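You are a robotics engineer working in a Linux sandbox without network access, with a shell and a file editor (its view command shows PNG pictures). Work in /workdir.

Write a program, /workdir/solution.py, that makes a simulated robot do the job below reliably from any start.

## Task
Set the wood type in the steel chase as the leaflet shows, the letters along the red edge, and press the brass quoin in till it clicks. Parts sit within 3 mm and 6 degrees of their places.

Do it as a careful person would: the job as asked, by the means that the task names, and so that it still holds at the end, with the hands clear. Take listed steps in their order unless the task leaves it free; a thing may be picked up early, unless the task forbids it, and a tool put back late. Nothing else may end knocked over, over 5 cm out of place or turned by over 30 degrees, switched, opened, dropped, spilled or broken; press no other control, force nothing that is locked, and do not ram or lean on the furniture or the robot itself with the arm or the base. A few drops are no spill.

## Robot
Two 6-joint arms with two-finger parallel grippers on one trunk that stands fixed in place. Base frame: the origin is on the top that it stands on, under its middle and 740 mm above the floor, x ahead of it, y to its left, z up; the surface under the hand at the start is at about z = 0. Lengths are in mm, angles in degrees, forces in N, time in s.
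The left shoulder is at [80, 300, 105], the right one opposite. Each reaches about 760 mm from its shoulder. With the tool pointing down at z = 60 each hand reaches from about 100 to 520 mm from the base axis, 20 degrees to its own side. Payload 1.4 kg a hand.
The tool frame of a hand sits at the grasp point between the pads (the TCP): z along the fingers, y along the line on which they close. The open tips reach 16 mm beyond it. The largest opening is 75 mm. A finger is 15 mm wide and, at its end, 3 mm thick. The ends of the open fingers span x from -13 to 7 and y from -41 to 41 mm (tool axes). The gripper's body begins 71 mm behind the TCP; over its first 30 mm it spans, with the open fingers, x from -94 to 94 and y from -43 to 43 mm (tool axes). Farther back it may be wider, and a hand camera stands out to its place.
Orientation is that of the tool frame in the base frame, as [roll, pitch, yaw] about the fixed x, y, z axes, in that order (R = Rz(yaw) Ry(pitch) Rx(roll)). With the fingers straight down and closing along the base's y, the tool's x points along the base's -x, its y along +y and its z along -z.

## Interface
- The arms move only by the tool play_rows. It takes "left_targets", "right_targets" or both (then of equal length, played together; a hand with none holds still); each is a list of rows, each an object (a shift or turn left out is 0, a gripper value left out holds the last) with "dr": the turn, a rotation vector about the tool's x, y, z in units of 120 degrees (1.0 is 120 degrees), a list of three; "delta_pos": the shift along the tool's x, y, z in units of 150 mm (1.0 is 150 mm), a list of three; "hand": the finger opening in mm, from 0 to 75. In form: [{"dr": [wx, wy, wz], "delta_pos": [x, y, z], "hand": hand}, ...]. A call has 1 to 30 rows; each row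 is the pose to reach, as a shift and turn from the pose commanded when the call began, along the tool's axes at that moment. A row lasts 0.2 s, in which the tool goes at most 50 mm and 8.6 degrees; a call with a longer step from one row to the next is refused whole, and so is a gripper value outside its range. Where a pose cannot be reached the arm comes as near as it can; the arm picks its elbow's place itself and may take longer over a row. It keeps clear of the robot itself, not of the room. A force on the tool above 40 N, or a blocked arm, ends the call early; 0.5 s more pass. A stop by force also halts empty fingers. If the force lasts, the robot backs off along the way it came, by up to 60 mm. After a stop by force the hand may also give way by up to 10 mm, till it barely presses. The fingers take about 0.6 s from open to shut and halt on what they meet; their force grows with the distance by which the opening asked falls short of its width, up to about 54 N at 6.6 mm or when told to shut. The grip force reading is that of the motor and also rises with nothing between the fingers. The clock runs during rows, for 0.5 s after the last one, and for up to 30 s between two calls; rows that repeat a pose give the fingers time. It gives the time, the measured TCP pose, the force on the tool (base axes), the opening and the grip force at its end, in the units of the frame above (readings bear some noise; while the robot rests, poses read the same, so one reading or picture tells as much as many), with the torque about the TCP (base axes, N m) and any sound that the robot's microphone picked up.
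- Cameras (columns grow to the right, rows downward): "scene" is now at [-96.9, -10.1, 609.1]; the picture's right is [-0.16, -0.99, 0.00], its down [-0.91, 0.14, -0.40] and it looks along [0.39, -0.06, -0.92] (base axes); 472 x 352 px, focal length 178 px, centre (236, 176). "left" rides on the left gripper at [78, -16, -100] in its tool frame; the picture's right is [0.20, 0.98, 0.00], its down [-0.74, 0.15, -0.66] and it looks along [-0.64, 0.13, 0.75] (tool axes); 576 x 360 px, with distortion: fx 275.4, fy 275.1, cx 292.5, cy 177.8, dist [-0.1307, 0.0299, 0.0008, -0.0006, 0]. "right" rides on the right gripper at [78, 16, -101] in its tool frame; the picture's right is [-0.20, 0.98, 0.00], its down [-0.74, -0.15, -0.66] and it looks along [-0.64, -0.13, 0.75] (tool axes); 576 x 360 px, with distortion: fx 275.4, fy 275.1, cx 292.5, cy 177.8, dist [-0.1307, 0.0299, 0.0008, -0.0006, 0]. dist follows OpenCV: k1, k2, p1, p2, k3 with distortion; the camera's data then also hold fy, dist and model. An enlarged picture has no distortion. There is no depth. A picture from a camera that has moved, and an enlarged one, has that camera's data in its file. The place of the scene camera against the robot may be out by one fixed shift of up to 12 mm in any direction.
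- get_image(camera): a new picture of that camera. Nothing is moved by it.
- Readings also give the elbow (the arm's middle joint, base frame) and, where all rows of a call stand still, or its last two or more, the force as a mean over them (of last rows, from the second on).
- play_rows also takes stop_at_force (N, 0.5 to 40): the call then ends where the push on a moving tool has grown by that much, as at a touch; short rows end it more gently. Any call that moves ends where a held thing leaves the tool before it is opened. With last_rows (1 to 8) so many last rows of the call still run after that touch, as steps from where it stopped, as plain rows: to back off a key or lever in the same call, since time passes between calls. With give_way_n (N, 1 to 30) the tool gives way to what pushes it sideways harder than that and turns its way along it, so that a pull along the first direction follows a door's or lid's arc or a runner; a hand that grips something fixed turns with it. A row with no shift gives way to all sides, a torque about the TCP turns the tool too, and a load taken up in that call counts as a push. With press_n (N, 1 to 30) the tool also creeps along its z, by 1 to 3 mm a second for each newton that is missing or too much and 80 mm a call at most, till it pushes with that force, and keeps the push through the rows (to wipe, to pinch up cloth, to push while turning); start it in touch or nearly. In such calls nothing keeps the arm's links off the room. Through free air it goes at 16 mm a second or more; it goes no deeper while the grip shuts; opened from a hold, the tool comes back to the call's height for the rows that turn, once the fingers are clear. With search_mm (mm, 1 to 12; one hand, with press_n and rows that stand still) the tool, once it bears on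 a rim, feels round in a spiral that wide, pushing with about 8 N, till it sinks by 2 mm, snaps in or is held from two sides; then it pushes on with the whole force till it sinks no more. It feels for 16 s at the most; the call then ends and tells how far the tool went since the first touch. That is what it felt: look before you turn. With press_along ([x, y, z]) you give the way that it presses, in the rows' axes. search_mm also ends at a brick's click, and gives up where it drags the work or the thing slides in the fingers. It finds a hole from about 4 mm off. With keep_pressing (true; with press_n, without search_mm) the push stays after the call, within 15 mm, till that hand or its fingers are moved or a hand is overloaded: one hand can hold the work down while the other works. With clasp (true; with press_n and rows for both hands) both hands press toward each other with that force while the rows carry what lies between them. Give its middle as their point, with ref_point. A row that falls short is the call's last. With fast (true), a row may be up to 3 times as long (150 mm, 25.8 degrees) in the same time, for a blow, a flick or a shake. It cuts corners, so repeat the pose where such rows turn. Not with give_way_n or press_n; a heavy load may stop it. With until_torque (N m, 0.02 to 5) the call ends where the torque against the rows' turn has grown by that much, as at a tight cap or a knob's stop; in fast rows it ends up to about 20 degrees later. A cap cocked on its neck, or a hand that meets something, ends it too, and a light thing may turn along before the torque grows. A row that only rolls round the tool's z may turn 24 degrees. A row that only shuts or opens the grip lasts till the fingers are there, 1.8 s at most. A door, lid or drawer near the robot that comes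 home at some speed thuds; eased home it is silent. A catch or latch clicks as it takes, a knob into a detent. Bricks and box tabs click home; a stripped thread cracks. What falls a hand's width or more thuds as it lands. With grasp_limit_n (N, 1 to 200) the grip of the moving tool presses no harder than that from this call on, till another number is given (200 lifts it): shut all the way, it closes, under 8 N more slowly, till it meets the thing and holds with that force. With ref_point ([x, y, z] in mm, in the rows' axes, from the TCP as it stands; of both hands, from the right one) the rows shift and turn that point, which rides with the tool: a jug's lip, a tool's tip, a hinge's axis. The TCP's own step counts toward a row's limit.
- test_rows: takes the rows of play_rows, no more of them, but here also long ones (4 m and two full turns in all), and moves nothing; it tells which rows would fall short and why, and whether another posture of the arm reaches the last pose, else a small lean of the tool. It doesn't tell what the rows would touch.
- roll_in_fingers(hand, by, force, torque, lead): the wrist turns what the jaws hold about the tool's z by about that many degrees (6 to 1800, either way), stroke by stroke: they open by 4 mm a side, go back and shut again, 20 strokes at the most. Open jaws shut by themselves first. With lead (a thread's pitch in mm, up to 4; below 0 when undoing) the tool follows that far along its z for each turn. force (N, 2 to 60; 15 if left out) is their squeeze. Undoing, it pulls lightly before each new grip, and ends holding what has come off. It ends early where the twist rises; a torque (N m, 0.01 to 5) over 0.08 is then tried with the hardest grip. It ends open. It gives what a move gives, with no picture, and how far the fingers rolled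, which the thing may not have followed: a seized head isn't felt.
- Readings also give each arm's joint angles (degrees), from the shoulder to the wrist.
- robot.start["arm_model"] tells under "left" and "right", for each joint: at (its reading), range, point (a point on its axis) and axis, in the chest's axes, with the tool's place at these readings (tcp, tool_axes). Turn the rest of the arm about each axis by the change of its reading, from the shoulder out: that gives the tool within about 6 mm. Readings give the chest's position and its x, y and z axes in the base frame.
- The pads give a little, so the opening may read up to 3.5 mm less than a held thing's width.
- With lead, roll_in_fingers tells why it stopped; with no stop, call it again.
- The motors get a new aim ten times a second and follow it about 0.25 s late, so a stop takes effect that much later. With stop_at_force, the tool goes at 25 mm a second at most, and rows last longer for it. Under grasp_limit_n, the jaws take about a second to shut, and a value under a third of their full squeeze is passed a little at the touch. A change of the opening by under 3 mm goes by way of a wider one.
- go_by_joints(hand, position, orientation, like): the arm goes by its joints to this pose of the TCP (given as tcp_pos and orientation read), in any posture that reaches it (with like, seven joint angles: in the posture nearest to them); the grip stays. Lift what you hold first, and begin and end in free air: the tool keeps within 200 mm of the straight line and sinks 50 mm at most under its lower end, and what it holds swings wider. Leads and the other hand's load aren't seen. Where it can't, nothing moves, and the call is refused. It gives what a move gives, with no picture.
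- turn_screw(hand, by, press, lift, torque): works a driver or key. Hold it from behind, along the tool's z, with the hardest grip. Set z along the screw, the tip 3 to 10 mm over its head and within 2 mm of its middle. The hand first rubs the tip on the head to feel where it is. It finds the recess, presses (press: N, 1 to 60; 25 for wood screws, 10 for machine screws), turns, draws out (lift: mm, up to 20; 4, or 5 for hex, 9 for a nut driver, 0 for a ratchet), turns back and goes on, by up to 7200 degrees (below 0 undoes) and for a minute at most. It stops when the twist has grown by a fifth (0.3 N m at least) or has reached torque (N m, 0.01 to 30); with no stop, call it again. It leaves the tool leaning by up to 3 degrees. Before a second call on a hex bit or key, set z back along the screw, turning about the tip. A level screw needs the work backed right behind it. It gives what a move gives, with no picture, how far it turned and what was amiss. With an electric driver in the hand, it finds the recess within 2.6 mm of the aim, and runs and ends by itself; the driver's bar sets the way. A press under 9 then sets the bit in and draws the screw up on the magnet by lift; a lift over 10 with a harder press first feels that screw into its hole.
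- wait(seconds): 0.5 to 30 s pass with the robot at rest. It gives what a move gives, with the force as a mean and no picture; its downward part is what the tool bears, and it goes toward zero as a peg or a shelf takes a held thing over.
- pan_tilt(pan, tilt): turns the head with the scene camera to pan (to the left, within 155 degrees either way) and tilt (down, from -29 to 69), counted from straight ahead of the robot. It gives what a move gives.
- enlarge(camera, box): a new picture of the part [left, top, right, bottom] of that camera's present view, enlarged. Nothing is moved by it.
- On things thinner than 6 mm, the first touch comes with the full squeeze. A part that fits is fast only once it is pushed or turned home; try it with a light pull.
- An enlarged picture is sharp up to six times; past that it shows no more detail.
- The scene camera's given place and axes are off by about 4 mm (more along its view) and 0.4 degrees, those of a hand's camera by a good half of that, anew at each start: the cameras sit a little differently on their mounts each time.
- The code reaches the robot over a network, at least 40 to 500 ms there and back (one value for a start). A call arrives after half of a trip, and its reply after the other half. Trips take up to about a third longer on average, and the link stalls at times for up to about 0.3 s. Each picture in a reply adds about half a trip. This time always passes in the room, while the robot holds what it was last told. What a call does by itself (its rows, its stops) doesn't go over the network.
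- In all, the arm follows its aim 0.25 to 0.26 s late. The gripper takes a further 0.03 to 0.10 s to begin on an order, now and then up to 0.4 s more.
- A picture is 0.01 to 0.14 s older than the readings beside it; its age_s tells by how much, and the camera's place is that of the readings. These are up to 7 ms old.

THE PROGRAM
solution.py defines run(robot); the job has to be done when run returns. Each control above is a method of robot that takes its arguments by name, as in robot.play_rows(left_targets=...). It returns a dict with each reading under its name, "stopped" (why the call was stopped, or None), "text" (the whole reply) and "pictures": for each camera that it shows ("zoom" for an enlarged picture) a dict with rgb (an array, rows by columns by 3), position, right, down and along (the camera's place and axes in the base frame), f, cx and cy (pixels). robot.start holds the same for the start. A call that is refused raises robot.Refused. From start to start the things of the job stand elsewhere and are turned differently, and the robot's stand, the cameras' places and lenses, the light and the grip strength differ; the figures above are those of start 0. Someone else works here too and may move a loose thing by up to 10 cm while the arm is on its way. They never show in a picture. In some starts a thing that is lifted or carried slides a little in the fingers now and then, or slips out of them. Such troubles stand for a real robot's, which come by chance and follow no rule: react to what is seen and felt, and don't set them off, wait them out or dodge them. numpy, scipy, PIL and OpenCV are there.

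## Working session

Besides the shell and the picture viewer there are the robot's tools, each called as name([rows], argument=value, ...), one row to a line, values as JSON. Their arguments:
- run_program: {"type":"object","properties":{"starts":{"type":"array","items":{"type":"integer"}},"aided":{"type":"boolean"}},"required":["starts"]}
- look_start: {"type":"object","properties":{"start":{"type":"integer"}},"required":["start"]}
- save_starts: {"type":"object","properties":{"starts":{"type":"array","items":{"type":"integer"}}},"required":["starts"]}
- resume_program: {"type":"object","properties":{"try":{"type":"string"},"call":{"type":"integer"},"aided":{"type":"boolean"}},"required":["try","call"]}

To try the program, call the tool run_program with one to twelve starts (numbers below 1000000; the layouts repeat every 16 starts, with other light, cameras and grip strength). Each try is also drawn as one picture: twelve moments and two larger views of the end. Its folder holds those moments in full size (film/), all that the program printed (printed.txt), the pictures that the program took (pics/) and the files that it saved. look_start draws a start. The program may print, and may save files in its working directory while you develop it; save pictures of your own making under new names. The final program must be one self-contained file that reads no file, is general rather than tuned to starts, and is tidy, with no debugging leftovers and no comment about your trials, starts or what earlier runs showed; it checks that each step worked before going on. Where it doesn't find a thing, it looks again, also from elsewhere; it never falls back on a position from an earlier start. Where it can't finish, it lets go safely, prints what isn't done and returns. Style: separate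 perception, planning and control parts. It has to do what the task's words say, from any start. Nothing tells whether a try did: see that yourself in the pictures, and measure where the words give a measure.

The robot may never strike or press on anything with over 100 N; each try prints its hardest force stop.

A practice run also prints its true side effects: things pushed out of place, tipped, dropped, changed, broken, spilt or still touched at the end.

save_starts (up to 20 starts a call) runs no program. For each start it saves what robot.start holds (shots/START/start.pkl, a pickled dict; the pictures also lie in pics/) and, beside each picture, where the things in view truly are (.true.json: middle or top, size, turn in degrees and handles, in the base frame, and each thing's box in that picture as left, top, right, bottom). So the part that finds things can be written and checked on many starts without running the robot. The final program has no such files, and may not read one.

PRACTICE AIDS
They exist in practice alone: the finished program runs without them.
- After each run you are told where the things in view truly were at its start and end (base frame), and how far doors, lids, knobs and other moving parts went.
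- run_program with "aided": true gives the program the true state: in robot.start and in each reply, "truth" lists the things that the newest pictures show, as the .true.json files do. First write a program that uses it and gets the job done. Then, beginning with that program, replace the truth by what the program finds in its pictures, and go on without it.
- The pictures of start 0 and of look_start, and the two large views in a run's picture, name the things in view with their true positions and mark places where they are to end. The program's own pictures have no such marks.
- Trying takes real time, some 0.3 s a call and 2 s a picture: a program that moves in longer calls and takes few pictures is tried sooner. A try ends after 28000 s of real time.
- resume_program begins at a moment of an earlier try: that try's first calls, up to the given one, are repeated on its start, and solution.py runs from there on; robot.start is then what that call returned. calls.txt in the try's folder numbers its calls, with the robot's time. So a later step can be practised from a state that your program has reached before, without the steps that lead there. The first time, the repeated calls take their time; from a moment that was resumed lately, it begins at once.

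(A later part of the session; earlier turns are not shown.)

```bash
cd /workdir && cat src/p3_things*
```

```text
# ======================================================================================
# Perception: finding things and measuring their poses
# ======================================================================================

LEVEL = 20      # the height at which top views show things where they are
SIDES = [turn(90 * axis) for axis in (0 * EX, EX, -EX, 2 * EX, EY, -EY)]    # that a part may rest on


@dataclass(eq=False)
class Thing:
    """A thing where it was last seen."""
    kind: Kind
    pose: np.ndarray
    score: float = 0.0      # how well it matched its picture, up to 1
    range: float = 0.0      # and from how far that was taken

    @property
    def middle(self):
        return apply(self.pose, self.kind.middle)

    @property
    def corners(self):
        return apply(self.pose, box_corners(self.kind.low, self.kind.high))

    @property
    def tilt(self):
        return math.degrees(math.acos(np.clip(self.pose[2, 2], -1, 1)))

    @property
    def is_on_end(self):
        return not self.kind.is_block and abs(self.pose[2, 0]) > 0.7

    @property
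    def is_sure(self):
        return self.score > (0.72 if self.kind.is_block else 0.6)

    def covers(self, points, margin):
        """Which points lie over its footprint, widened by a margin."""
        return (np.abs(apply(inverse(self.pose), points)[..., :2]) < self.kind.high[:2] + margin).all(-1)

    def distance(self, points):
        """How far points lie outside it; below 0 inside."""
        local = apply(inverse(self.pose), points)
        beyond = np.array([np.maximum(low - local, local - high) for low, high in self.kind.solids])
        return (norm(np.maximum(beyond, 0), axis=-1) + np.minimum(beyond.max(-1), 0)).min(0)


@dataclass
class Ground:
    """What parts rest on: the table, the mat, and level things on it."""
    mat: Mat
    supports: list = field(default_factory=list)

    def height(self, points):
        heights = np.where(self.mat.inset(points) > 0, MAT_TOP, 0.0)
        if self.supports and self.supports[0].distance(points).min() < 40:
            for thing in self.supports:
                local = apply(inverse(thing.pose), points)[..., :2]
                for low, high in thing.kind.solids:
                    over = ((local > low[:2] + 1) & (local < high[:2] - 1)).all(-1)
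                    heights = np.maximum(heights, over * (thing.pose[2, 3] + high[2] + RELIEF * thing.kind.is_block))
        return heights

    def slopes_near(self, spot, reach):
        """The directions in which a part near this spot may lean."""
        if self.supports and self.supports[0].distance(spot * [1, 1, 0] + MAT_TOP * EZ) < reach - 8:
            return [sign * axis for sign in (1, -1) for axis in self.supports[0].pose[:3, :2].T]
        return self.mat.borders_near(spot, reach)

    def underside(self, kind, pose):
        """The outline of the face that a thing lies on, and which of its points are corners."""
        axis = np.abs(pose[2, :3]).argmax()
        corners = box_corners(kind.low, kind.high - EZ * RELIEF * (kind.is_block and axis != 2))
        face = corners[corners[:, axis] == corners[(corners @ pose[2, :3]).argmin(), axis]][[0, 1, 3, 2]]
        shares = np.arange(0, 1, 1 / 160)[:, None, None]
        outline = (face + shares * (np.roll(face, -1, 0) - face)).transpose(1, 0, 2).reshape(-1, 3)
        return apply(pose, outline), np.arange(len(outline)) % 160 == 0

    def rested(self, kind, pose):
        """The pose raised or lowered till the thing touches the ground."""
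        outline, _ = self.underside(kind, pose)
        return shifted(pose, EZ * (self.height(outline) - outline[:, 2]).max())

    def settled(self, kind, pose):
        """The pose tipped till the thing's middle can sink no lower, and whether its ground is uneven."""
        for _ in range(3):
            outline, corner = self.underside(kind, pose)
            heights, middle = self.height(outline), apply(pose, kind.middle)
            if np.ptp(heights) == 0:
                up = pose[:3, np.abs(pose[2, :3]).argmax()]
                rotation = turn_onto(up * np.sign(up[2]), EZ) @ pose[:3, :3]
                return self.rested(kind, pose_of(middle - rotation @ kind.middle, rotation)), False
            used = corner | (heights != np.roll(heights, 1)) | (heights != np.roll(heights, -1))
            levers = np.c_[np.ones(used.sum()), (outline[used] - middle)[:, :2]]
            rise, along_x, along_y = linprog([1, 0, 0], -levers, (outline[:, 2] - heights)[used],
                                             bounds=[(None, None), (-0.3, 0.3), (-0.3, 0.3)]).x
            rotation = turn(np.degrees([along_y, -along_x, 0])) @ pose[:3, :3]
            pose = pose_of(middle + rise * EZ - rotation @ kind.middle, rotation)
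            if math.hypot(along_x, along_y) < 0.02:
                break
        return pose, True


def is_behind(eye, points, low, high):
    """Which points lie behind a box as seen from the eye."""
    ways = points - eye
    shares = (np.array([low, high])[:, None] - eye) / np.where(ways == 0, 1e-9, ways)
    return shares.min(0).max(-1) < np.minimum(shares.max(0).min(-1), 1 - 0.7 / norm(ways, axis=-1))


def unhidden(view, points, others):
    """Which points none of these things hides."""
    seen = np.ones(len(points), bool)
    for other in others:
        if norm(other.middle - points.mean(0)) < other.kind.width / 2 + np.ptp(points, axis=0).max() / 2 + 45:
            for low, high in other.kind.solids:
                seen &= ~is_behind(apply(inverse(other.pose), view.eye), apply(inverse(other.pose), points), low, high)
    return seen


def edges_in(view, kind, pose, others=()):
    """The edges of a thing that face the eye and that no other thing hides."""
    edges = kind.edges.at(pose)
    turned_to = edges.facing(view.eye).max(1) > np.where(edges.inked, 0.25, 0.04)
    return edges.only(turned_to & unhidden(view, edges.points, others))


def edge_pixels(view, edges):
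    """Where edges lie in the picture, and their normals; on a glyph these point out of the ink."""
    pixels = view.project(edges.points)
    along = unit(view.project(edges.points + 0.1 * edges.tangents) - pixels)
    return pixels, along[:, ::-1] * [-1, 1]


def find_edges(view, edges, reach):
    """For each edge point: how many pixels along its normal the picture's edge lies, and its strength."""
    pixels, normals = edge_pixels(view, edges)
    count = math.ceil(4 * reach) + 4
    offsets = np.arange(-count, count + 1) / 2
    track = pixels[:, None] + offsets[:, None] * normals[:, None]
    tones = sample(view.tones, track)
    steps = tones[:, 2:] - tones[:, :-2]
    strength = np.where(edges.inked[:, None], np.maximum(steps[..., 0], 0), norm(steps, axis=2))
    inner = strength[:, 2:-2]
    peaks = (inner >= strength[:, 1:-3]) & (inner >= strength[:, 3:-1])
    merit = peaks * inner / (inner + 0.08) * np.exp(-(offsets[3:-3] / reach) ** 2 / 2)
    rows, best = np.arange(len(pixels))[:, None], merit.argmax(1)[:, None]
    colours = sample(view.colours, track)[rows, best + np.arange(7)]
    change = colours[:, -1] - colours[:, 0]
    shares = ((colours - colours[:, :1]) * change[:, None]).sum(2) / ((change ** 2).sum(1, keepdims=True) + 1e-3)
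    found = offsets[best[:, 0] + 3] + np.clip((0.5 - shares).sum(1) / 2, -1, 1)
    strength = (peaks * inner)[rows, best][:, 0] * view.shows(pixels + found[:, None] * normals)
    return found, strength / (strength + 0.03), pixels, normals


def fit(view, kind, pose, doubts, reach=2.5, others=(), ground=None):
    """Fits a pose to the picture. It is held to the given one within doubts (mm, degrees, or their
    information matrix), or to one of rest where a ground is given. reach is the search in mm."""
    expected, scale = pose, view.scale(pose[:3, 3])
    for width in np.maximum(reach * scale * np.array([1, 0.8, 0.6, 0.45, 0.3, 0.2, 0.15]), 1):
        edges = edges_in(view, kind, pose, others)
        if len(edges.points) < 10:
            break
        found, weights, pixels, normals = find_edges(view, edges, width)
        gradient = np.stack([((view.project(edges.points + 0.1 * axis) - pixels) * normals).sum(1) * 10
                             for axis in np.eye(3)], 1)
        slope = np.c_[gradient, np.radians(np.cross(edges.points - pose[:3, 3], gradient))]
        if ground:
            expected, uneven = ground.settled(kind, pose)
            lean = 0.6 if kind.is_block else 0.25
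            doubts = [3, 3, 0.3, lean, lean, 5] if uneven else [3, 3, 0.05, 0.1, 0.1, 5]
        prior, step = doubts if np.ndim(doubts) == 2 else spread(doubts), np.zeros(6)
        for _ in range(3):
            weighted = slope.T * weights / (1 + ((found - slope @ step) / (0.7 * width)) ** 2) ** 2
            step = np.linalg.solve(weighted @ slope + prior, weighted @ found + prior @ step_between(pose, expected))
        pose = nudged(pose, step)
    return Thing(kind, pose, match(view, kind, pose, others), norm(pose[:3, 3] - view.eye))


def fit_resting(view, kind, pose, ground, others=(), reach=2.5):
    """Fits a thing that lies still."""
    return fit(view, kind, ground.settled(kind, pose)[0], None, reach, others, ground)


def best_of(things):
    return max(things, key=lambda thing: thing.score)


def fit_in_chase(view, part, home, others):
    """Fits a part that was left on the chase's floor near the pose home, or a block that rides on something there."""
    kind, (x, y, _) = part.kind, apply(inverse(home), part.pose[:3, 3])
    doubts = spread([3, 3, 0.1, 0.2, 0.2, 4] if kind.is_block else [0.1, 3, 0.1, 0.2, 0.2, 4], home)
    flat = best_of(fit(view, kind, home @ pose_of([x * kind.is_block, y + off, up]), doubts, 1.5, others)
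                   for off in (0, -2.5, 2.5) for up in ((0, 2.5, 6) if kind is QUOIN else (0,)))
    if not kind.is_block or flat.score > 0.85:
        return flat
    raised = best_of(fit(view, kind, start, [3, 3, 4, 6, 6, 4], 2.5, others)
                     for start in (flat.pose, part.pose, shifted(flat.pose, 5 * EZ)))
    trace('   flat/raised', round(flat.score, 2), round(raised.score, 2), step_between(flat.pose, raised.pose).round(1))
    return raised if raised.score > flat.score + 0.08 else flat


def fit_from_the_side(view, kind, home, others):
    """Fits a long part that was pushed home: it stands level, or else one end rides on a bar, it is stuck
    high, or it has tipped over. Seen along its length, these look much alike."""
    lift = WALL - FLOOR
    stances = [pose_of([4 * side, 0, lift / 2], turn(-EY * side * math.degrees(lift / kind.width))) for side in (-1, 1)]
    stances.append(pose_of(7 * EZ) if kind is QUOIN else pose_of([0, kind.depth / 2, kind.depth / 2], turn(EX * 90)))

    def fitted(stance, play):
        start = Thing(kind, home @ stance)
        seen = fit(view, kind, start.pose, spread([play, 1, 0.1, 0.1, 0.1, 1], home), 1.5, others)
        return seen if np.abs((seen.corners - start.corners) @ home[:3, 1]).max() < 3.5 else start

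    level, amiss = fitted(np.eye(4), 0.1), best_of(fitted(stance, 3) for stance in stances)
    trace('   level/amiss', round(level.score, 2), step_between(np.eye(4), inverse(home) @ level.pose).round(1), round(amiss.score, 2), step_between(np.eye(4), inverse(home) @ amiss.pose).round(1))
    return amiss if amiss.score > max(level.score + 0.12, 0.45) else level


def fit_held(view, kind, tool, expected):
    """Fits a part in the fingers. A picture says little of depth, and next to nothing for a long part,
    so the part is taken to be as expected unless it has plainly slid or swung."""
    doubts = spread([4, 0.5, 4, 1, 8, 1], tool)
    seen = fit(view, kind, expected, doubts if kind.is_block else spread([1, 0.5, 0.02, 1, 0.02, 1], tool), 2)
    if not seen.is_sure:
        pinch = tool @ pose_of(EZ * (TIP - 4))
        starts = [shifted(nudged(pinch, np.r_[0, 0, 0, swing * tool[:3, 1]]) @ inverse(pinch) @ expected, -sink * EZ)
                  for swing in (0, -10, 10, -22, 22, -38, 38) for sink in (0, 4, 8)]
        swung = best_of(fit(view, kind, start, doubts, 2) for start in starts)
        trace('   swung', round(seen.score, 2), round(swung.score, 2))
        if swung.score > seen.score + (0 if kind.is_block else 0.2):
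            seen = swung
    slide = seen.middle - apply(expected, kind.middle)
    across = slide @ unit(np.cross(seen.middle - view.eye, tool[:3, 1]))
    swing = step_between(expected, seen.pose)[3:] @ tool[:3, 1]
    trace('fit_held', round(seen.score, 2), (slide @ tool[:3, :3]).round(1), 'across', round(across, 1), 'swing', round(swing, 1))
    return seen if seen.score > 0.4 and (abs(across) > 1.8 or abs(swing) > 3.5) else Thing(kind, expected, seen.score)


def glyph_misfit(view, part):
    """How far the picture's edges lie off the glyph's, in mm, once shift, stretch and blur are allowed for."""
    edges = edges_in(view, part.kind, part.pose)
    edges = edges.only(edges.inked)
    found, weights, pixels, normals = find_edges(view, edges, 0.45 * view.scale(part.middle))
    slope = np.stack([((view.project(edges.points + 0.1 * axis) - pixels) * normals).sum(1) * 10
                      for axis in part.pose[:3, :2].T], 1)
    x, y, _ = apply(inverse(part.pose), edges.points).T[..., None]
    causes, trusted = np.c_[slope, slope * x, slope * y, np.ones(len(slope))], weights
    for _ in range(4):
        misses = found - causes @ np.linalg.lstsq(causes * trusted[:, None], found * trusted, rcond=None)[0]
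        trusted = weights / (1 + misses ** 2)
    return np.average(np.minimum(np.abs(misses) / norm(slope, axis=1), 0.35), weights=weights ** 2 + 1e-6)


def right_way_round(view, part):
    """The part as it is or half turned, whichever its glyph bears out; an S is nearly the same both ways."""
    ways = [fit(view, part.kind, pose, [2, 2, 0.1, 0.1, 0.1, 0.5], 1.2) for pose in (part.pose, part.pose @ HALF_TURN)]
    plain, turned = (glyph_misfit(view, way) for way in ways)
    trace('   S misfit', round(plain, 3), round(turned, 3))
    return replace(part, pose=part.pose @ HALF_TURN) if turned < 0.85 * plain else part


def glyph_match(view, kind, pose, others=()):
    """Correlation of the glyph with the picture, and the share of the face that it rests on."""
    points, ink = kind.face
    eye = apply(inverse(pose), view.eye)
    if unit(eye - EZ * kind.height)[2] < 0.2:
        return 0.0, 0.0
    behind = points + (points - eye) * RELIEF / (eye[2] - kind.height)
    world = apply(pose, points)
    pixels = view.project(world)
    used = ((np.abs(behind[..., :2]) < kind.high[:2] - 0.5).all(2) | (ink > 0.5)) & view.shows(pixels)
    used &= unhidden(view, world.reshape(-1, 3), others).reshape(used.shape)
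    if used.mean() < 0.3:
        return 0.0, 0.0
    ink = cv2.GaussianBlur(ink, (0, 0), 1.6 / view.scale(pose[:3, 3]))[used]
    warmth = sample(view.tones[..., 0], pixels)[used]
    ink, warmth = ink - ink.mean(), warmth - warmth.mean()
    return -np.mean(ink * warmth) / (ink.std() + 1e-3) / math.hypot(warmth.std(), 0.035), used.mean()


def slit_match(view, pose, others):
    """How plainly the quoin's slit shows, up to 1; it passes where its top is out of sight."""
    x, y = np.meshgrid(np.arange(-48, 49, 4), np.arange(-4.5, 4.6, 0.5))
    points = apply(pose, np.dstack([x, y, np.full(x.shape, QUOIN.height)]))
    pixels = view.project(points)
    shown = view.shows(pixels).all(0) & unhidden(view, points[9], others)
    if unit(view.eye - points[9, 12]) @ pose[:3, 2] < 0.35 or shown.sum() < 5:
        return 0.9
    warmth = np.median(sample(view.tones[..., 0], pixels)[:, shown], 1)
    return np.clip((min(warmth[:5].max(), warmth[-5:].max()) - warmth[5:-5].min()) / 0.1, 0, 1)


def body_match(view, kind, pose, others, inked):
    """The share of a thing's outline that is filled with its colour, or with ink if that should show."""
    high = np.r_[kind.high[:2], kind.body]
    low = kind.low + EZ * (kind is QUOIN) * (QUOIN.TAPER - 1)
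    points = apply(pose, raster(*map(np.linspace, low + 1.2, high - 1.2, (12, 4, 4))))
    pixels = view.project(points)[None]
    shown = view.shows(pixels[0]) & unhidden(view, points, others)
    warmth, _, purple = sample(view.tones, pixels)[0][shown].T
    if kind is STRIP:
        fitting = (purple + 0.06 * warmth > 0) & (warmth > 0.1) & (purple < 0.25)
    elif kind is QUOIN:
        on_top = points[shown, 2] > points[:, 2].max() - 2
        fitting = (purple + 0.2 * warmth < 0.02) & (warmth > np.where(on_top, 0.25, -0.2))
    else:
        fitting = (warmth > (-0.2 if inked else 0.25)) & ((purple > -0.26) & (purple < 0.25) | (kind is CHASE))
        if kind.is_block and np.sum(warmth > 0.3) < 0.12 * len(warmth):
            return 0.0
    return min(fitting.mean() / 0.9, 1) if shown.mean() > 0.25 else 0.0


def match(view, kind, pose, others=()):
    """How well a pose explains the picture: near 1 for the right one, under 0.5 for most others."""
    edges = edges_in(view, kind, pose, others)
    edges = edges.only(~edges.inked & view.shows(view.project(edges.points)))
    if len(edges.points) < 15:
        return 0.0
    tolerance = max(1.0, 0.5 * view.scale(pose[:3, 3]))
    found, weights, _, _ = find_edges(view, edges, 1.5 * tolerance)
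    score = np.average(weights * np.exp(-(found / tolerance) ** 2 / 2), weights=np.where(edges.facing(view.eye).min(1) > 0, 0.4, 1))
    if kind is QUOIN:
        score *= 0.6 + 0.4 * slit_match(view, pose, others)
    if kind.is_block:
        glyph, share = glyph_match(view, kind, pose, others)
        score = 0.3 * score + 0.7 * glyph if share else 0.8 * score
    inked = kind is CHASE or (view.eye - apply(pose, EZ * kind.height)) @ pose[:3, 2] > 0
    return score * body_match(view, kind, pose, others, inked) ** 2


class Finder:
    """Tries out poses of things about a spot of a top view."""

    STEP = 2        # pixels between the places tried
    BORDER = 110

    def __init__(self, top, ground):
        self.top, self.ground = top, ground

    @cached_property
    def responses(self):
        """How strong the edges of each direction are about each place: any edges, then those of ink."""
        top = self.top
        off_mat = cv2.dilate((~top.blue).astype(np.uint8), np.ones((3, 3))) * top.clear
        across, down = (cv2.Sobel(top.tones, cv2.CV_32F, dx, 1 - dx, scale=1 / 8) * off_mat[..., None] for dx in (1, 0))
        xx, yy, xy = (across ** 2).sum(2), (down ** 2).sum(2), (across * down).sum(2)
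        plain = self._responses(np.sqrt(xx + yy), np.arctan2(2 * xy, xx - yy) / 2, 8, 0.025)
        inked = self._responses(np.hypot(across[..., 0], down[..., 0]), np.arctan2(down[..., 0], across[..., 0]), 16, 0.04)
        return np.pad(np.array(plain + inked), [(0, 0)] + [(self.BORDER, self.BORDER)] * 2)

    def _responses(self, strength, angle, count, half):
        strength, bins = (strength ** 2 / (strength ** 2 + half ** 2)).astype(np.float32), np.round(angle * 8 / np.pi) % count
        near = [cv2.dilate(strength * (bins == k), np.ones((3, 3)))[::self.STEP, ::self.STEP] for k in range(count)]
        wide = [np.maximum(near[k], 0.75 * np.maximum(near[k - 1], near[(k + 1) % count])) for k in range(count)]
        return [cv2.GaussianBlur(each, (0, 0), 0.6) - 0.25 * np.mean(near, 0) for each in wide]

    def slide(self, kind, pose, reach):
        """The best merit of a pose shifted sideways by up to reach, and that pose."""
        edges = edges_in(self.top, kind, pose)
        edges = edges.only(slice(None, None, len(edges.points) // 110 + 1))
        pixels, normals = edge_pixels(self.top, edges)
        bins = np.round(np.arctan2(normals[:, 1], normals[:, 0]) * 8 / np.pi).astype(int)
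        mm = self.STEP / self.top.scale(EZ * LEVEL)
        half = round(reach / mm)
        windows = np.lib.stride_tricks.sliding_window_view(self.responses, (2 * half + 1,) * 2, (1, 2))
        columns, rows = np.clip(np.round(pixels / self.STEP).astype(int) + self.BORDER - half, 0, np.array(windows.shape[2:0:-1]) - 1).T
        merits = windows[np.where(edges.inked, 8 + bins % 16, bins % 8), rows, columns].mean(0)
        place = np.array(np.unravel_index(merits.argmax(), merits.shape))
        return merits.max(), shifted(pose, np.r_[(half - place) * mm, 0])

    def stances(self, kind, spot, fallen):
        """The ways in which a thing may rest near a spot: flat, or leaning on an edge."""
        sides = SIDES[1:6 if kind.is_block else 4 if kind is QUOIN else 2] if fallen else SIDES[:1]
        leans = [np.eye(3)]
        for outward in self.ground.slopes_near(spot, max(kind.width, kind.depth) / 2 + 14):
            leans += [turn(np.cross(EZ, outward) * angle) for angle in ((12, 21, 30) if kind.is_block else (5,))]
        step = 4 if not kind.is_block else 9 if kind is WORD else 12
        for side, lean, yaw in itertools.product(sides, leans, range(0, 180 if kind.reversible else 360, step)):
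            rotation = lean @ turn(EZ * yaw) @ side
            yield pose_of(np.r_[spot[:2], 0] - rotation @ kind.middle, rotation)

    def guesses(self, kind, spot, fallen, count):
        """The most promising poses of a thing that covers this spot."""
        tried, heights = [], self.ground.height(spot + [[0, 0, 0], *(BALL[::3] * 12)])
        heights = [heights[0], heights.min()]
        for pose in self.stances(kind, spot, fallen):
            lowest = (pose[2, :3] * np.array([kind.low, kind.high])).min(0).sum() + pose[2, 3]
            flat = np.abs(pose[2, :3]).max() > 0.999
            pose[2, 3] += heights[0 if flat else 1] - lowest
            tried.append(self.slide(kind, pose, max(16, kind.width * 0.45)))
        return [pose for _, pose in sorted(tried, key=lambda each: -each[0])[:count]]


def odd_spots(top, scene):
    """Which pixels of a top view may show a part: they stand out from the mat, the table or the chase."""
    places = top.on_level(np.dstack(np.meshgrid(*map(np.arange, top.size))), MAT_TOP)
    inset, (warmth, _, purple) = scene.mat.inset(places), np.moveaxis(top.tones, 2, 0)
    grey = np.uint8((np.abs(warmth) < 0.24) & (inset < -3) | ~top.clear)
    _, patches, sizes, _ = cv2.connectedComponentsWithStats(cv2.morphologyEx(grey, cv2.MORPH_OPEN, np.ones((5, 5))))
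    robot = cv2.dilate(np.uint8((patches > 0) & (sizes[patches, cv2.CC_STAT_AREA] > 2000)), np.ones((11, 11))) > 0
    table = (inset < -4) & ~robot & (warmth > 0.25)
    warm_near = cv2.blur(np.float32((warmth > 0.3) & (purple < 0.25) & (inset > 1.5)), (31, 31)) > 0.08
    odd = (inset > 1.5) & ~top.blue & warm_near & (purple < 0.25)
    if table.sum() > 500:
        departure = norm((top.tones - np.median(top.tones[table], 0)) / [0.22, 0.2, 0.07], axis=2)
        sharp = norm(cv2.morphologyEx(top.tones, cv2.MORPH_GRADIENT, np.ones((3, 3))), axis=2) > 0.1
        near_sharp = cv2.dilate(np.uint8(sharp & (inset < -4) & ~robot), np.ones((13, 13))) > 0
        odd |= (inset < -2.5) & (departure > 1) & near_sharp & ~robot & (places[..., 0] < scene.leaflet_foot - 6)
    if scene.chase:
        odd &= ~scene.chase.covers(places, 8) | (warmth > 0.3)
    return cv2.morphologyEx(np.uint8(odd & top.clear), cv2.MORPH_OPEN, np.ones((3, 3)))


def identify(finder, view, spot, scene, hunch=None):
    """The thing that best explains what lies at a spot; hunch is what was taken to lie there."""
    missing = scene.missing

    def merit(thing):
        return thing.score - 0.1 * (thing.tilt > 135) - 0.03 * (thing.tilt > 45) - 0.06 * (thing.kind not in missing)

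    def fits(kinds, fallen):
        return [fit_resting(view, kind, pose, finder.ground, scene.things)
                for kind in kinds for pose in finder.guesses(kind, spot, fallen, 2 + fallen)]

    found = fits(scene.unset_kinds, False)
    if hunch:
        found.append(fit_resting(view, hunch.kind, hunch.pose, finder.ground, scene.things))
    if scene.due and scene.chase.covers(spot, 0):
        home = scene.chase.pose @ scene.due.pose
        found += [fit_in_chase(view, Thing(scene.due.kind, home @ pose_of(-gap * EY)), home, scene.things) for gap in (0, 8)]
    best = max(found, key=merit)
    if best.score < 0.62 or not best.kind.is_block:
        found += fits([kind for kind in scene.unset_kinds if kind is best.kind or kind in missing and best.score < 0.62], True)
    return max(found, key=merit)


def find_parts(finder, view, scene):
    """Adds the parts in a top view that aren't known yet; they are measured in the view it was made of."""
    top = finder.top
    odd, scale = odd_spots(top, scene), top.scale(EZ * LEVEL)

    def strike_out(points, margin):
        hull = cv2.convexHull(np.clip(top.project(points), -9000, 9000).astype(np.int32))
        cv2.fillConvexPoly(odd, hull, 0)
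        cv2.polylines(odd, [hull], True, 0, round(2 * margin * scale))

    for part in scene.loose + scene.placed:
        strike_out(part.corners, 5)
    for _ in range(30):
        mass = cv2.GaussianBlur(odd.astype(np.float32), (0, 0), 6 * scale)
        if mass.max() < 0.17 or not scene.unset_kinds:
            break
        spot = top.on_level(np.unravel_index(mass.argmax(), mass.shape)[::-1], LEVEL)
        best = identify(finder, view, spot, scene)
        trace('seed', spot.round(), round(mass.max(), 2), best.kind.name, round(best.score, 2), best.middle.round(), round(best.tilt))
        if scene.admits(best):
            scene.loose.append(best)
            strike_out(best.corners, 5)
        strike_out(spot + 8 * BALL, 3)


def is_in_plain_view(view, part):
    shown = view.shows(view.project(part.corners)) & (part.corners @ view.pose[:3, 2] > view.eye @ view.pose[:3, 2])
    return shown.all() and view.scale(part.middle) > 0.9 and unit(view.eye - part.middle)[2] > 0.55


def is_gone(view, part, others):
    """Whether the view plainly shows that a part isn't where it was."""
    return (is_in_plain_view(view, part)
            and fit(view, part.kind, part.pose, [2, 2, 1, 2, 2, 3], 2.5, others).score < min(0.3, 0.6 * part.score))


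def find_chase(top):
    """The chase, found by its red edge."""
    red = np.uint8((top.tones[..., 2] > 0.3) & top.clear)
    found = []
    for outline in cv2.findContours(red, cv2.RETR_EXTERNAL, cv2.CHAIN_APPROX_NONE)[0]:
        middle, sides, angle = cv2.minAreaRect(top.on_level(outline[:, 0], MAT_TOP + WALL)[:, :2].astype(np.float32))
        if max(sides) > 100:
            for yaw in angle + 90 * (sides[1] > sides[0]) + np.array([0, 180]):
                pose = pose_of([*middle, MAT_TOP], turn(EZ * yaw)) @ pose_of(-EY * (OPENING[1] / 2 + 5.5))
                found.append(fit(top, CHASE, pose, [20, 20, 0.01, 0.01, 0.01, 20], 3))
    return max((chase for chase in found if chase.score > 0.45), key=lambda chase: chase.score, default=None)
```

```bash
cd /workdir && cat src/p4_scene* src/p5_kin*
```

```text
@dataclass
class Scene:
    """All that is known of the table."""
    mat: Mat
    chase: Thing = None
    loose: list = field(default_factory=list)       # parts that lie about
    placed: list = field(default_factory=list)      # parts that are set, in the forme's order

    @property
    def things(self):
        return [self.chase, *self.loose, *self.placed] if self.chase else self.loose

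    @property
    def ground(self):
        return Ground(self.mat, [self.chase, *self.placed] if self.chase else [])

    @property
    def leaflet_foot(self):
        return self.mat.pose[0, 3] + MAT_SIZE[0] / 2 + LEAFLET_GAP

    @property
    def due(self):
        """The slot that is to be filled next; None when all are."""
        return next(iter(SLOTS[len(self.placed):]), None)

    @property
    def unset_kinds(self):
        return list(dict.fromkeys(PARTS[len(self.placed):]))

    @property
    def missing(self):
        """The kinds of the parts that are neither set nor known to lie anywhere."""
        return list((Counter(PARTS) - Counter(part.kind for part in self.loose + self.placed)).elements())

    @property
    def doubtful(self):
        """The loose parts that matched poorly, seem to have fallen over, or are more than there are of their kind."""
        surplus = Counter(part.kind for part in self.loose + self.placed) - Counter(PARTS)
        return [part for part in self.loose if not part.is_sure or part.tilt > 45 or part.kind in surplus]

    def around(self, thing):
        return [other for other in self.things if other is not thing]

    def admits(self, part):
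        """Whether a sighting is good enough to go by, and isn't of a thing already known."""
        return part.score > 0.4 and all(other.distance(part.middle) > 1 for other in self.things)

    def is_in_chase(self, part):
        return self.chase.covers(apply(part.pose, part.kind.edges.points), -3).any()

    def move_chase(self, chase):
        """Takes in a new pose of the chase; the type in it goes along."""
        for part in self.placed:
            part.pose = chase.pose @ inverse(self.chase.pose) @ part.pose
        self.chase = chase

    def review(self, top, view):
        """Forgets the parts that have left this view, judges the doubtful ones anew where it is as near as
        their last one, and finds those that are new in it."""
        self.loose = [part for part in self.loose if not is_gone(view, part, self.around(part))]
        finder = Finder(top, self.ground)
        for part in self.doubtful:
            if norm(part.middle - view.eye) < 1.1 * part.range and is_in_plain_view(view, part) and is_in_plain_view(top, part):
                self.loose.remove(part)
                seen = identify(finder, view, part.middle, self, part)
                trace('rejudge', part.kind.name, round(part.score, 2), round(part.tilt), '->', seen.kind.name, round(seen.score, 2), seen.middle.round(), round(seen.tilt))
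                if self.admits(seen):
                    self.loose.append(seen)
        find_parts(finder, view, self)

    def take_in(self, top):
        """The same for a wide top view, in which the chase is looked for too."""
        chase = find_chase(top)
        if chase and (not self.chase or np.greater(gap_between(chase.pose, self.chase.pose), (4, 3)).any()):
            self.move_chase(chase)
        if self.chase:
            self.review(top, top)


def anchor(view, scene, expected, doubt):
    """Shifts a located view by whole grid cells till the scene shows where it is known to be, weighed
    against the expected place of its eye and that one's covariance. Tells whether it is beyond doubt."""
    if np.trace(doubt) < 2.5 ** 2 and norm((view.eye - expected)[:2]) < 3.5:
        return True
    cells, scale = 5, 0.5
    middle = view.on_level(view.size * [0.5, 0.35], MAT_TOP)[:2].clip(view.eye[:2] - 200, view.eye[:2] + 200)
    top = top_view([view], middle - 160, middle + 160, MAT_TOP, scale)
    step = round(GRID * scale)
    drawn = np.full(top.size[::-1] + 2 * cells * step, -1, np.float32)
    outlines = [(scene.mat.corners, 1)]
    for points, value in outlines + [(thing.corners, -1) for thing in scene.things]:
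        pixels = np.round(top.project(points)).astype(np.int32) + cells * step
        cv2.fillConvexPoly(drawn, cv2.convexHull(pixels), value)
    seen = np.float32(np.where(top.blue, 1, -1) * top.clear)
    agreement = cv2.matchTemplate(drawn, seen, cv2.TM_CCORR)[::step, ::step].ravel()
    shifts = GRID * np.array(list(itertools.product(range(cells, -cells - 1, -1), repeat=2))) @ scene.mat.pose[:3, :2].T
    misses = (view.eye + shifts - expected)[:, :2]
    surprise = ((misses @ np.linalg.inv(2 * doubt + 4 * np.eye(2))) * misses).sum(1)
    merits = agreement / 40 - surprise / 2
    view.pose = shifted(view.pose, shifts[merits.argmax()])
    return np.diff(np.sort(merits)[-2:])[0] > 4
# ======================================================================================
# Planning: the arm's kinematics
# ======================================================================================

JOINTS = [0, 1, 3, 4, 5, 6]     # of the seven that are reported, the third never moves


class Trouble(Exception):
    """A step didn't go as planned."""


class Kinematics:
    """A base turn, three parallel joints, and a wrist whose two axes cross."""

    def __init__(self, model, chest):
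        self.home_angles = np.array(model["at"])[JOINTS]
        self.limits = np.array(model["range"])[JOINTS]
        self.points = apply(chest, np.array(model["point"])[JOINTS])
        self.axes = unit(np.array(model["axis"])[JOINTS] @ chest[:3, :3].T)
        tool_axes = Rotation.from_matrix(np.array(model["tool_axes"]).T).as_matrix()
        self.home = chest @ pose_of(model["tcp"], tool_axes)
        self.wrist = self.points[5] + self.axes[5] * ((self.points[4] - self.points[5]) @ self.axes[5])

    def chain(self, angles):
        """The tool's pose, and each joint's point and axis."""
        moved, points, axes = np.eye(4), [], []
        for point, axis, angle in zip(self.points, self.axes, angles - self.home_angles):
            points.append(apply(moved, point))
            axes.append(moved[:3, :3] @ axis)
            rotation = turn(axis * angle)
            moved = moved @ pose_of(point - rotation @ point, rotation)
        return moved @ self.home, np.array(points), np.array(axes)

    def forward(self, angles):
        return self.chain(angles)[0]

    def jacobian(self, angles):
        """The tool's step for a degree of each joint."""
        tool, points, axes = self.chain(angles)
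        return np.vstack([np.radians(np.cross(axes, tool[:3, 3] - points)).T, axes.T])

    def folded(self, heading):
        """Joint angles with the hand drawn in to the base, and the base turned to this heading."""
        position = self.points[0] * [1, 1, 0] + turn(EZ * heading) @ [190, 0, 135]
        return self.solve(pose_of(position, upright(180 + heading)))

    def bones(self, angles):
        """The arm and its hand as rods with round ends: start, end, radius."""
        tool, (base, shoulder, elbow, bend, sway, _), axes = self.chain(angles)
        over = unit(np.cross(bend - elbow, axes[2]))
        hand = apply(tool, [[-44, 0, -165], [-44, 0, -105], [70, 0, -108], [-62, -30, -88], [-62, 30, -88],
                            [-12, -44, -55], [-12, 44, -55], [0, -40, 8], [0, 40, 8]])
        return [(base * [1, 1, 0], base * [1, 1, 0] + 60 * EZ, 42), (shoulder, shoulder, 50), (shoulder, elbow, 42),
                (elbow, elbow + 50 * over + 0.25 * (bend - elbow), 52), (elbow + 45 * over, bend, 42),
                (bend, sway, 46), (hand[0], hand[1], 42), (hand[1], hand[2], 30), (hand[3], hand[4], 32),
                (hand[5], hand[6], 24), (hand[5], hand[7], 12), (hand[6], hand[8], 12)]

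    def balls(self, angles):
        """The same as a string of balls: centre, radius, and whether it is one of the outer links."""
        return np.array([[*(start + (end - start) * share), radius, 3 <= index <= 6]
                         for index, (start, end, radius) in enumerate(self.bones(angles))
                         for share in np.linspace(0, 1, int(norm(end - start) / 45) + 2)])

    def base_gap(self, angles, points):
        """How far points of the hand keep from the arm's own shoulder, and from the box about its foot."""
        points = points - self.points[0] * [1, 1, 0]
        shoulder = turn(self.axes[0] * angles[0]) @ [12, 0, self.points[1, 2]]
        to_foot = norm(np.maximum(np.abs(points) - [37, 99, 61], 0), axis=1)
        return min(to_foot.min(), norm(points - shoulder, axis=1).min() - 64)

    def solve(self, tool):
        """The elbow-up joint angles for a tool pose, limits aside; None beyond the arm's length."""
        (base, shoulder, elbow, bend, _, _), (up, side, _, _, sway, roll) = self.points, self.axes
        motion = tool @ inverse(self.home)
        wrist = apply(motion, self.wrist)
        heading = angle_about(up, self.wrist - base, wrist - base)
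        back = turn(-up * heading)
        wrist, rest = base + back @ (wrist - base), back @ motion[:3, :3]
        level = np.cross(sway, side)
        sideways = np.clip(side @ rest @ roll, -1, 1)
        swayed = side * sideways + level * np.sign(level @ roll) * math.sqrt(1 - sideways ** 2)
        swing, pitch = angle_about(sway, roll, swayed), angle_about(side, swayed, rest @ roll)
        spin = angle_about(roll, side, turn(-sway * swing) @ turn(-side * pitch) @ rest @ side)
        reach = wrist - turn(side * pitch) @ (self.wrist - bend) - shoulder
        upper, lower = elbow - shoulder, bend - elbow
        cosine = (reach @ reach - upper @ upper - lower @ lower) / (2 * norm(upper) * norm(lower))
        if abs(cosine) > 1:
            return None
        fold = math.degrees(math.acos(cosine)) - angle_about(side, upper, lower)
        lift = angle_about(side, upper + turn(side * fold) @ lower, reach)
        angles = self.home_angles + [heading, lift, fold, pitch - lift - fold, swing, spin]
        return (angles + 180) % 360 - 180

    def room(self, angles):
        """Degrees left to the nearest joint limit, or to an arm too straight or folded to be steady."""
        if angles is None:
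            return -180
        return min((angles - self.limits[:, 0]).min(), (self.limits[:, 1] - angles).min(),
                   angles[2] - 22, 170 - angles[2])

    def sweep(self, start, end):
        """Joint angles, a row apart, of a swing in which the tool's height changes evenly."""
        heights = self.forward(start)[2, 3], self.forward(end)[2, 3]
        probes = [self.forward(start + (end - start) * k / 8) for k in range(9)]
        rates = np.max([gap_between(a, b) for a, b in zip(probes, probes[1:])], 0) * 8
        count = math.ceil(max(rates[0] / 36, rates[1] / 6.3, 1))
        path = []
        for share in np.interp(np.arange(1, count + 3), [0, 2, count, count + 2], [0, 1 / count, 1 - 1 / count, 1]) \
                if count > 2 else np.arange(1, count + 1) / count:
            angles = start + (end - start) * share
            tool = self.forward(angles)
            tool[2, 3] = heights[0] + (heights[1] - heights[0]) * share
            level = self.solve(tool)
            path.append(angles if level is None else level)
        return path
```

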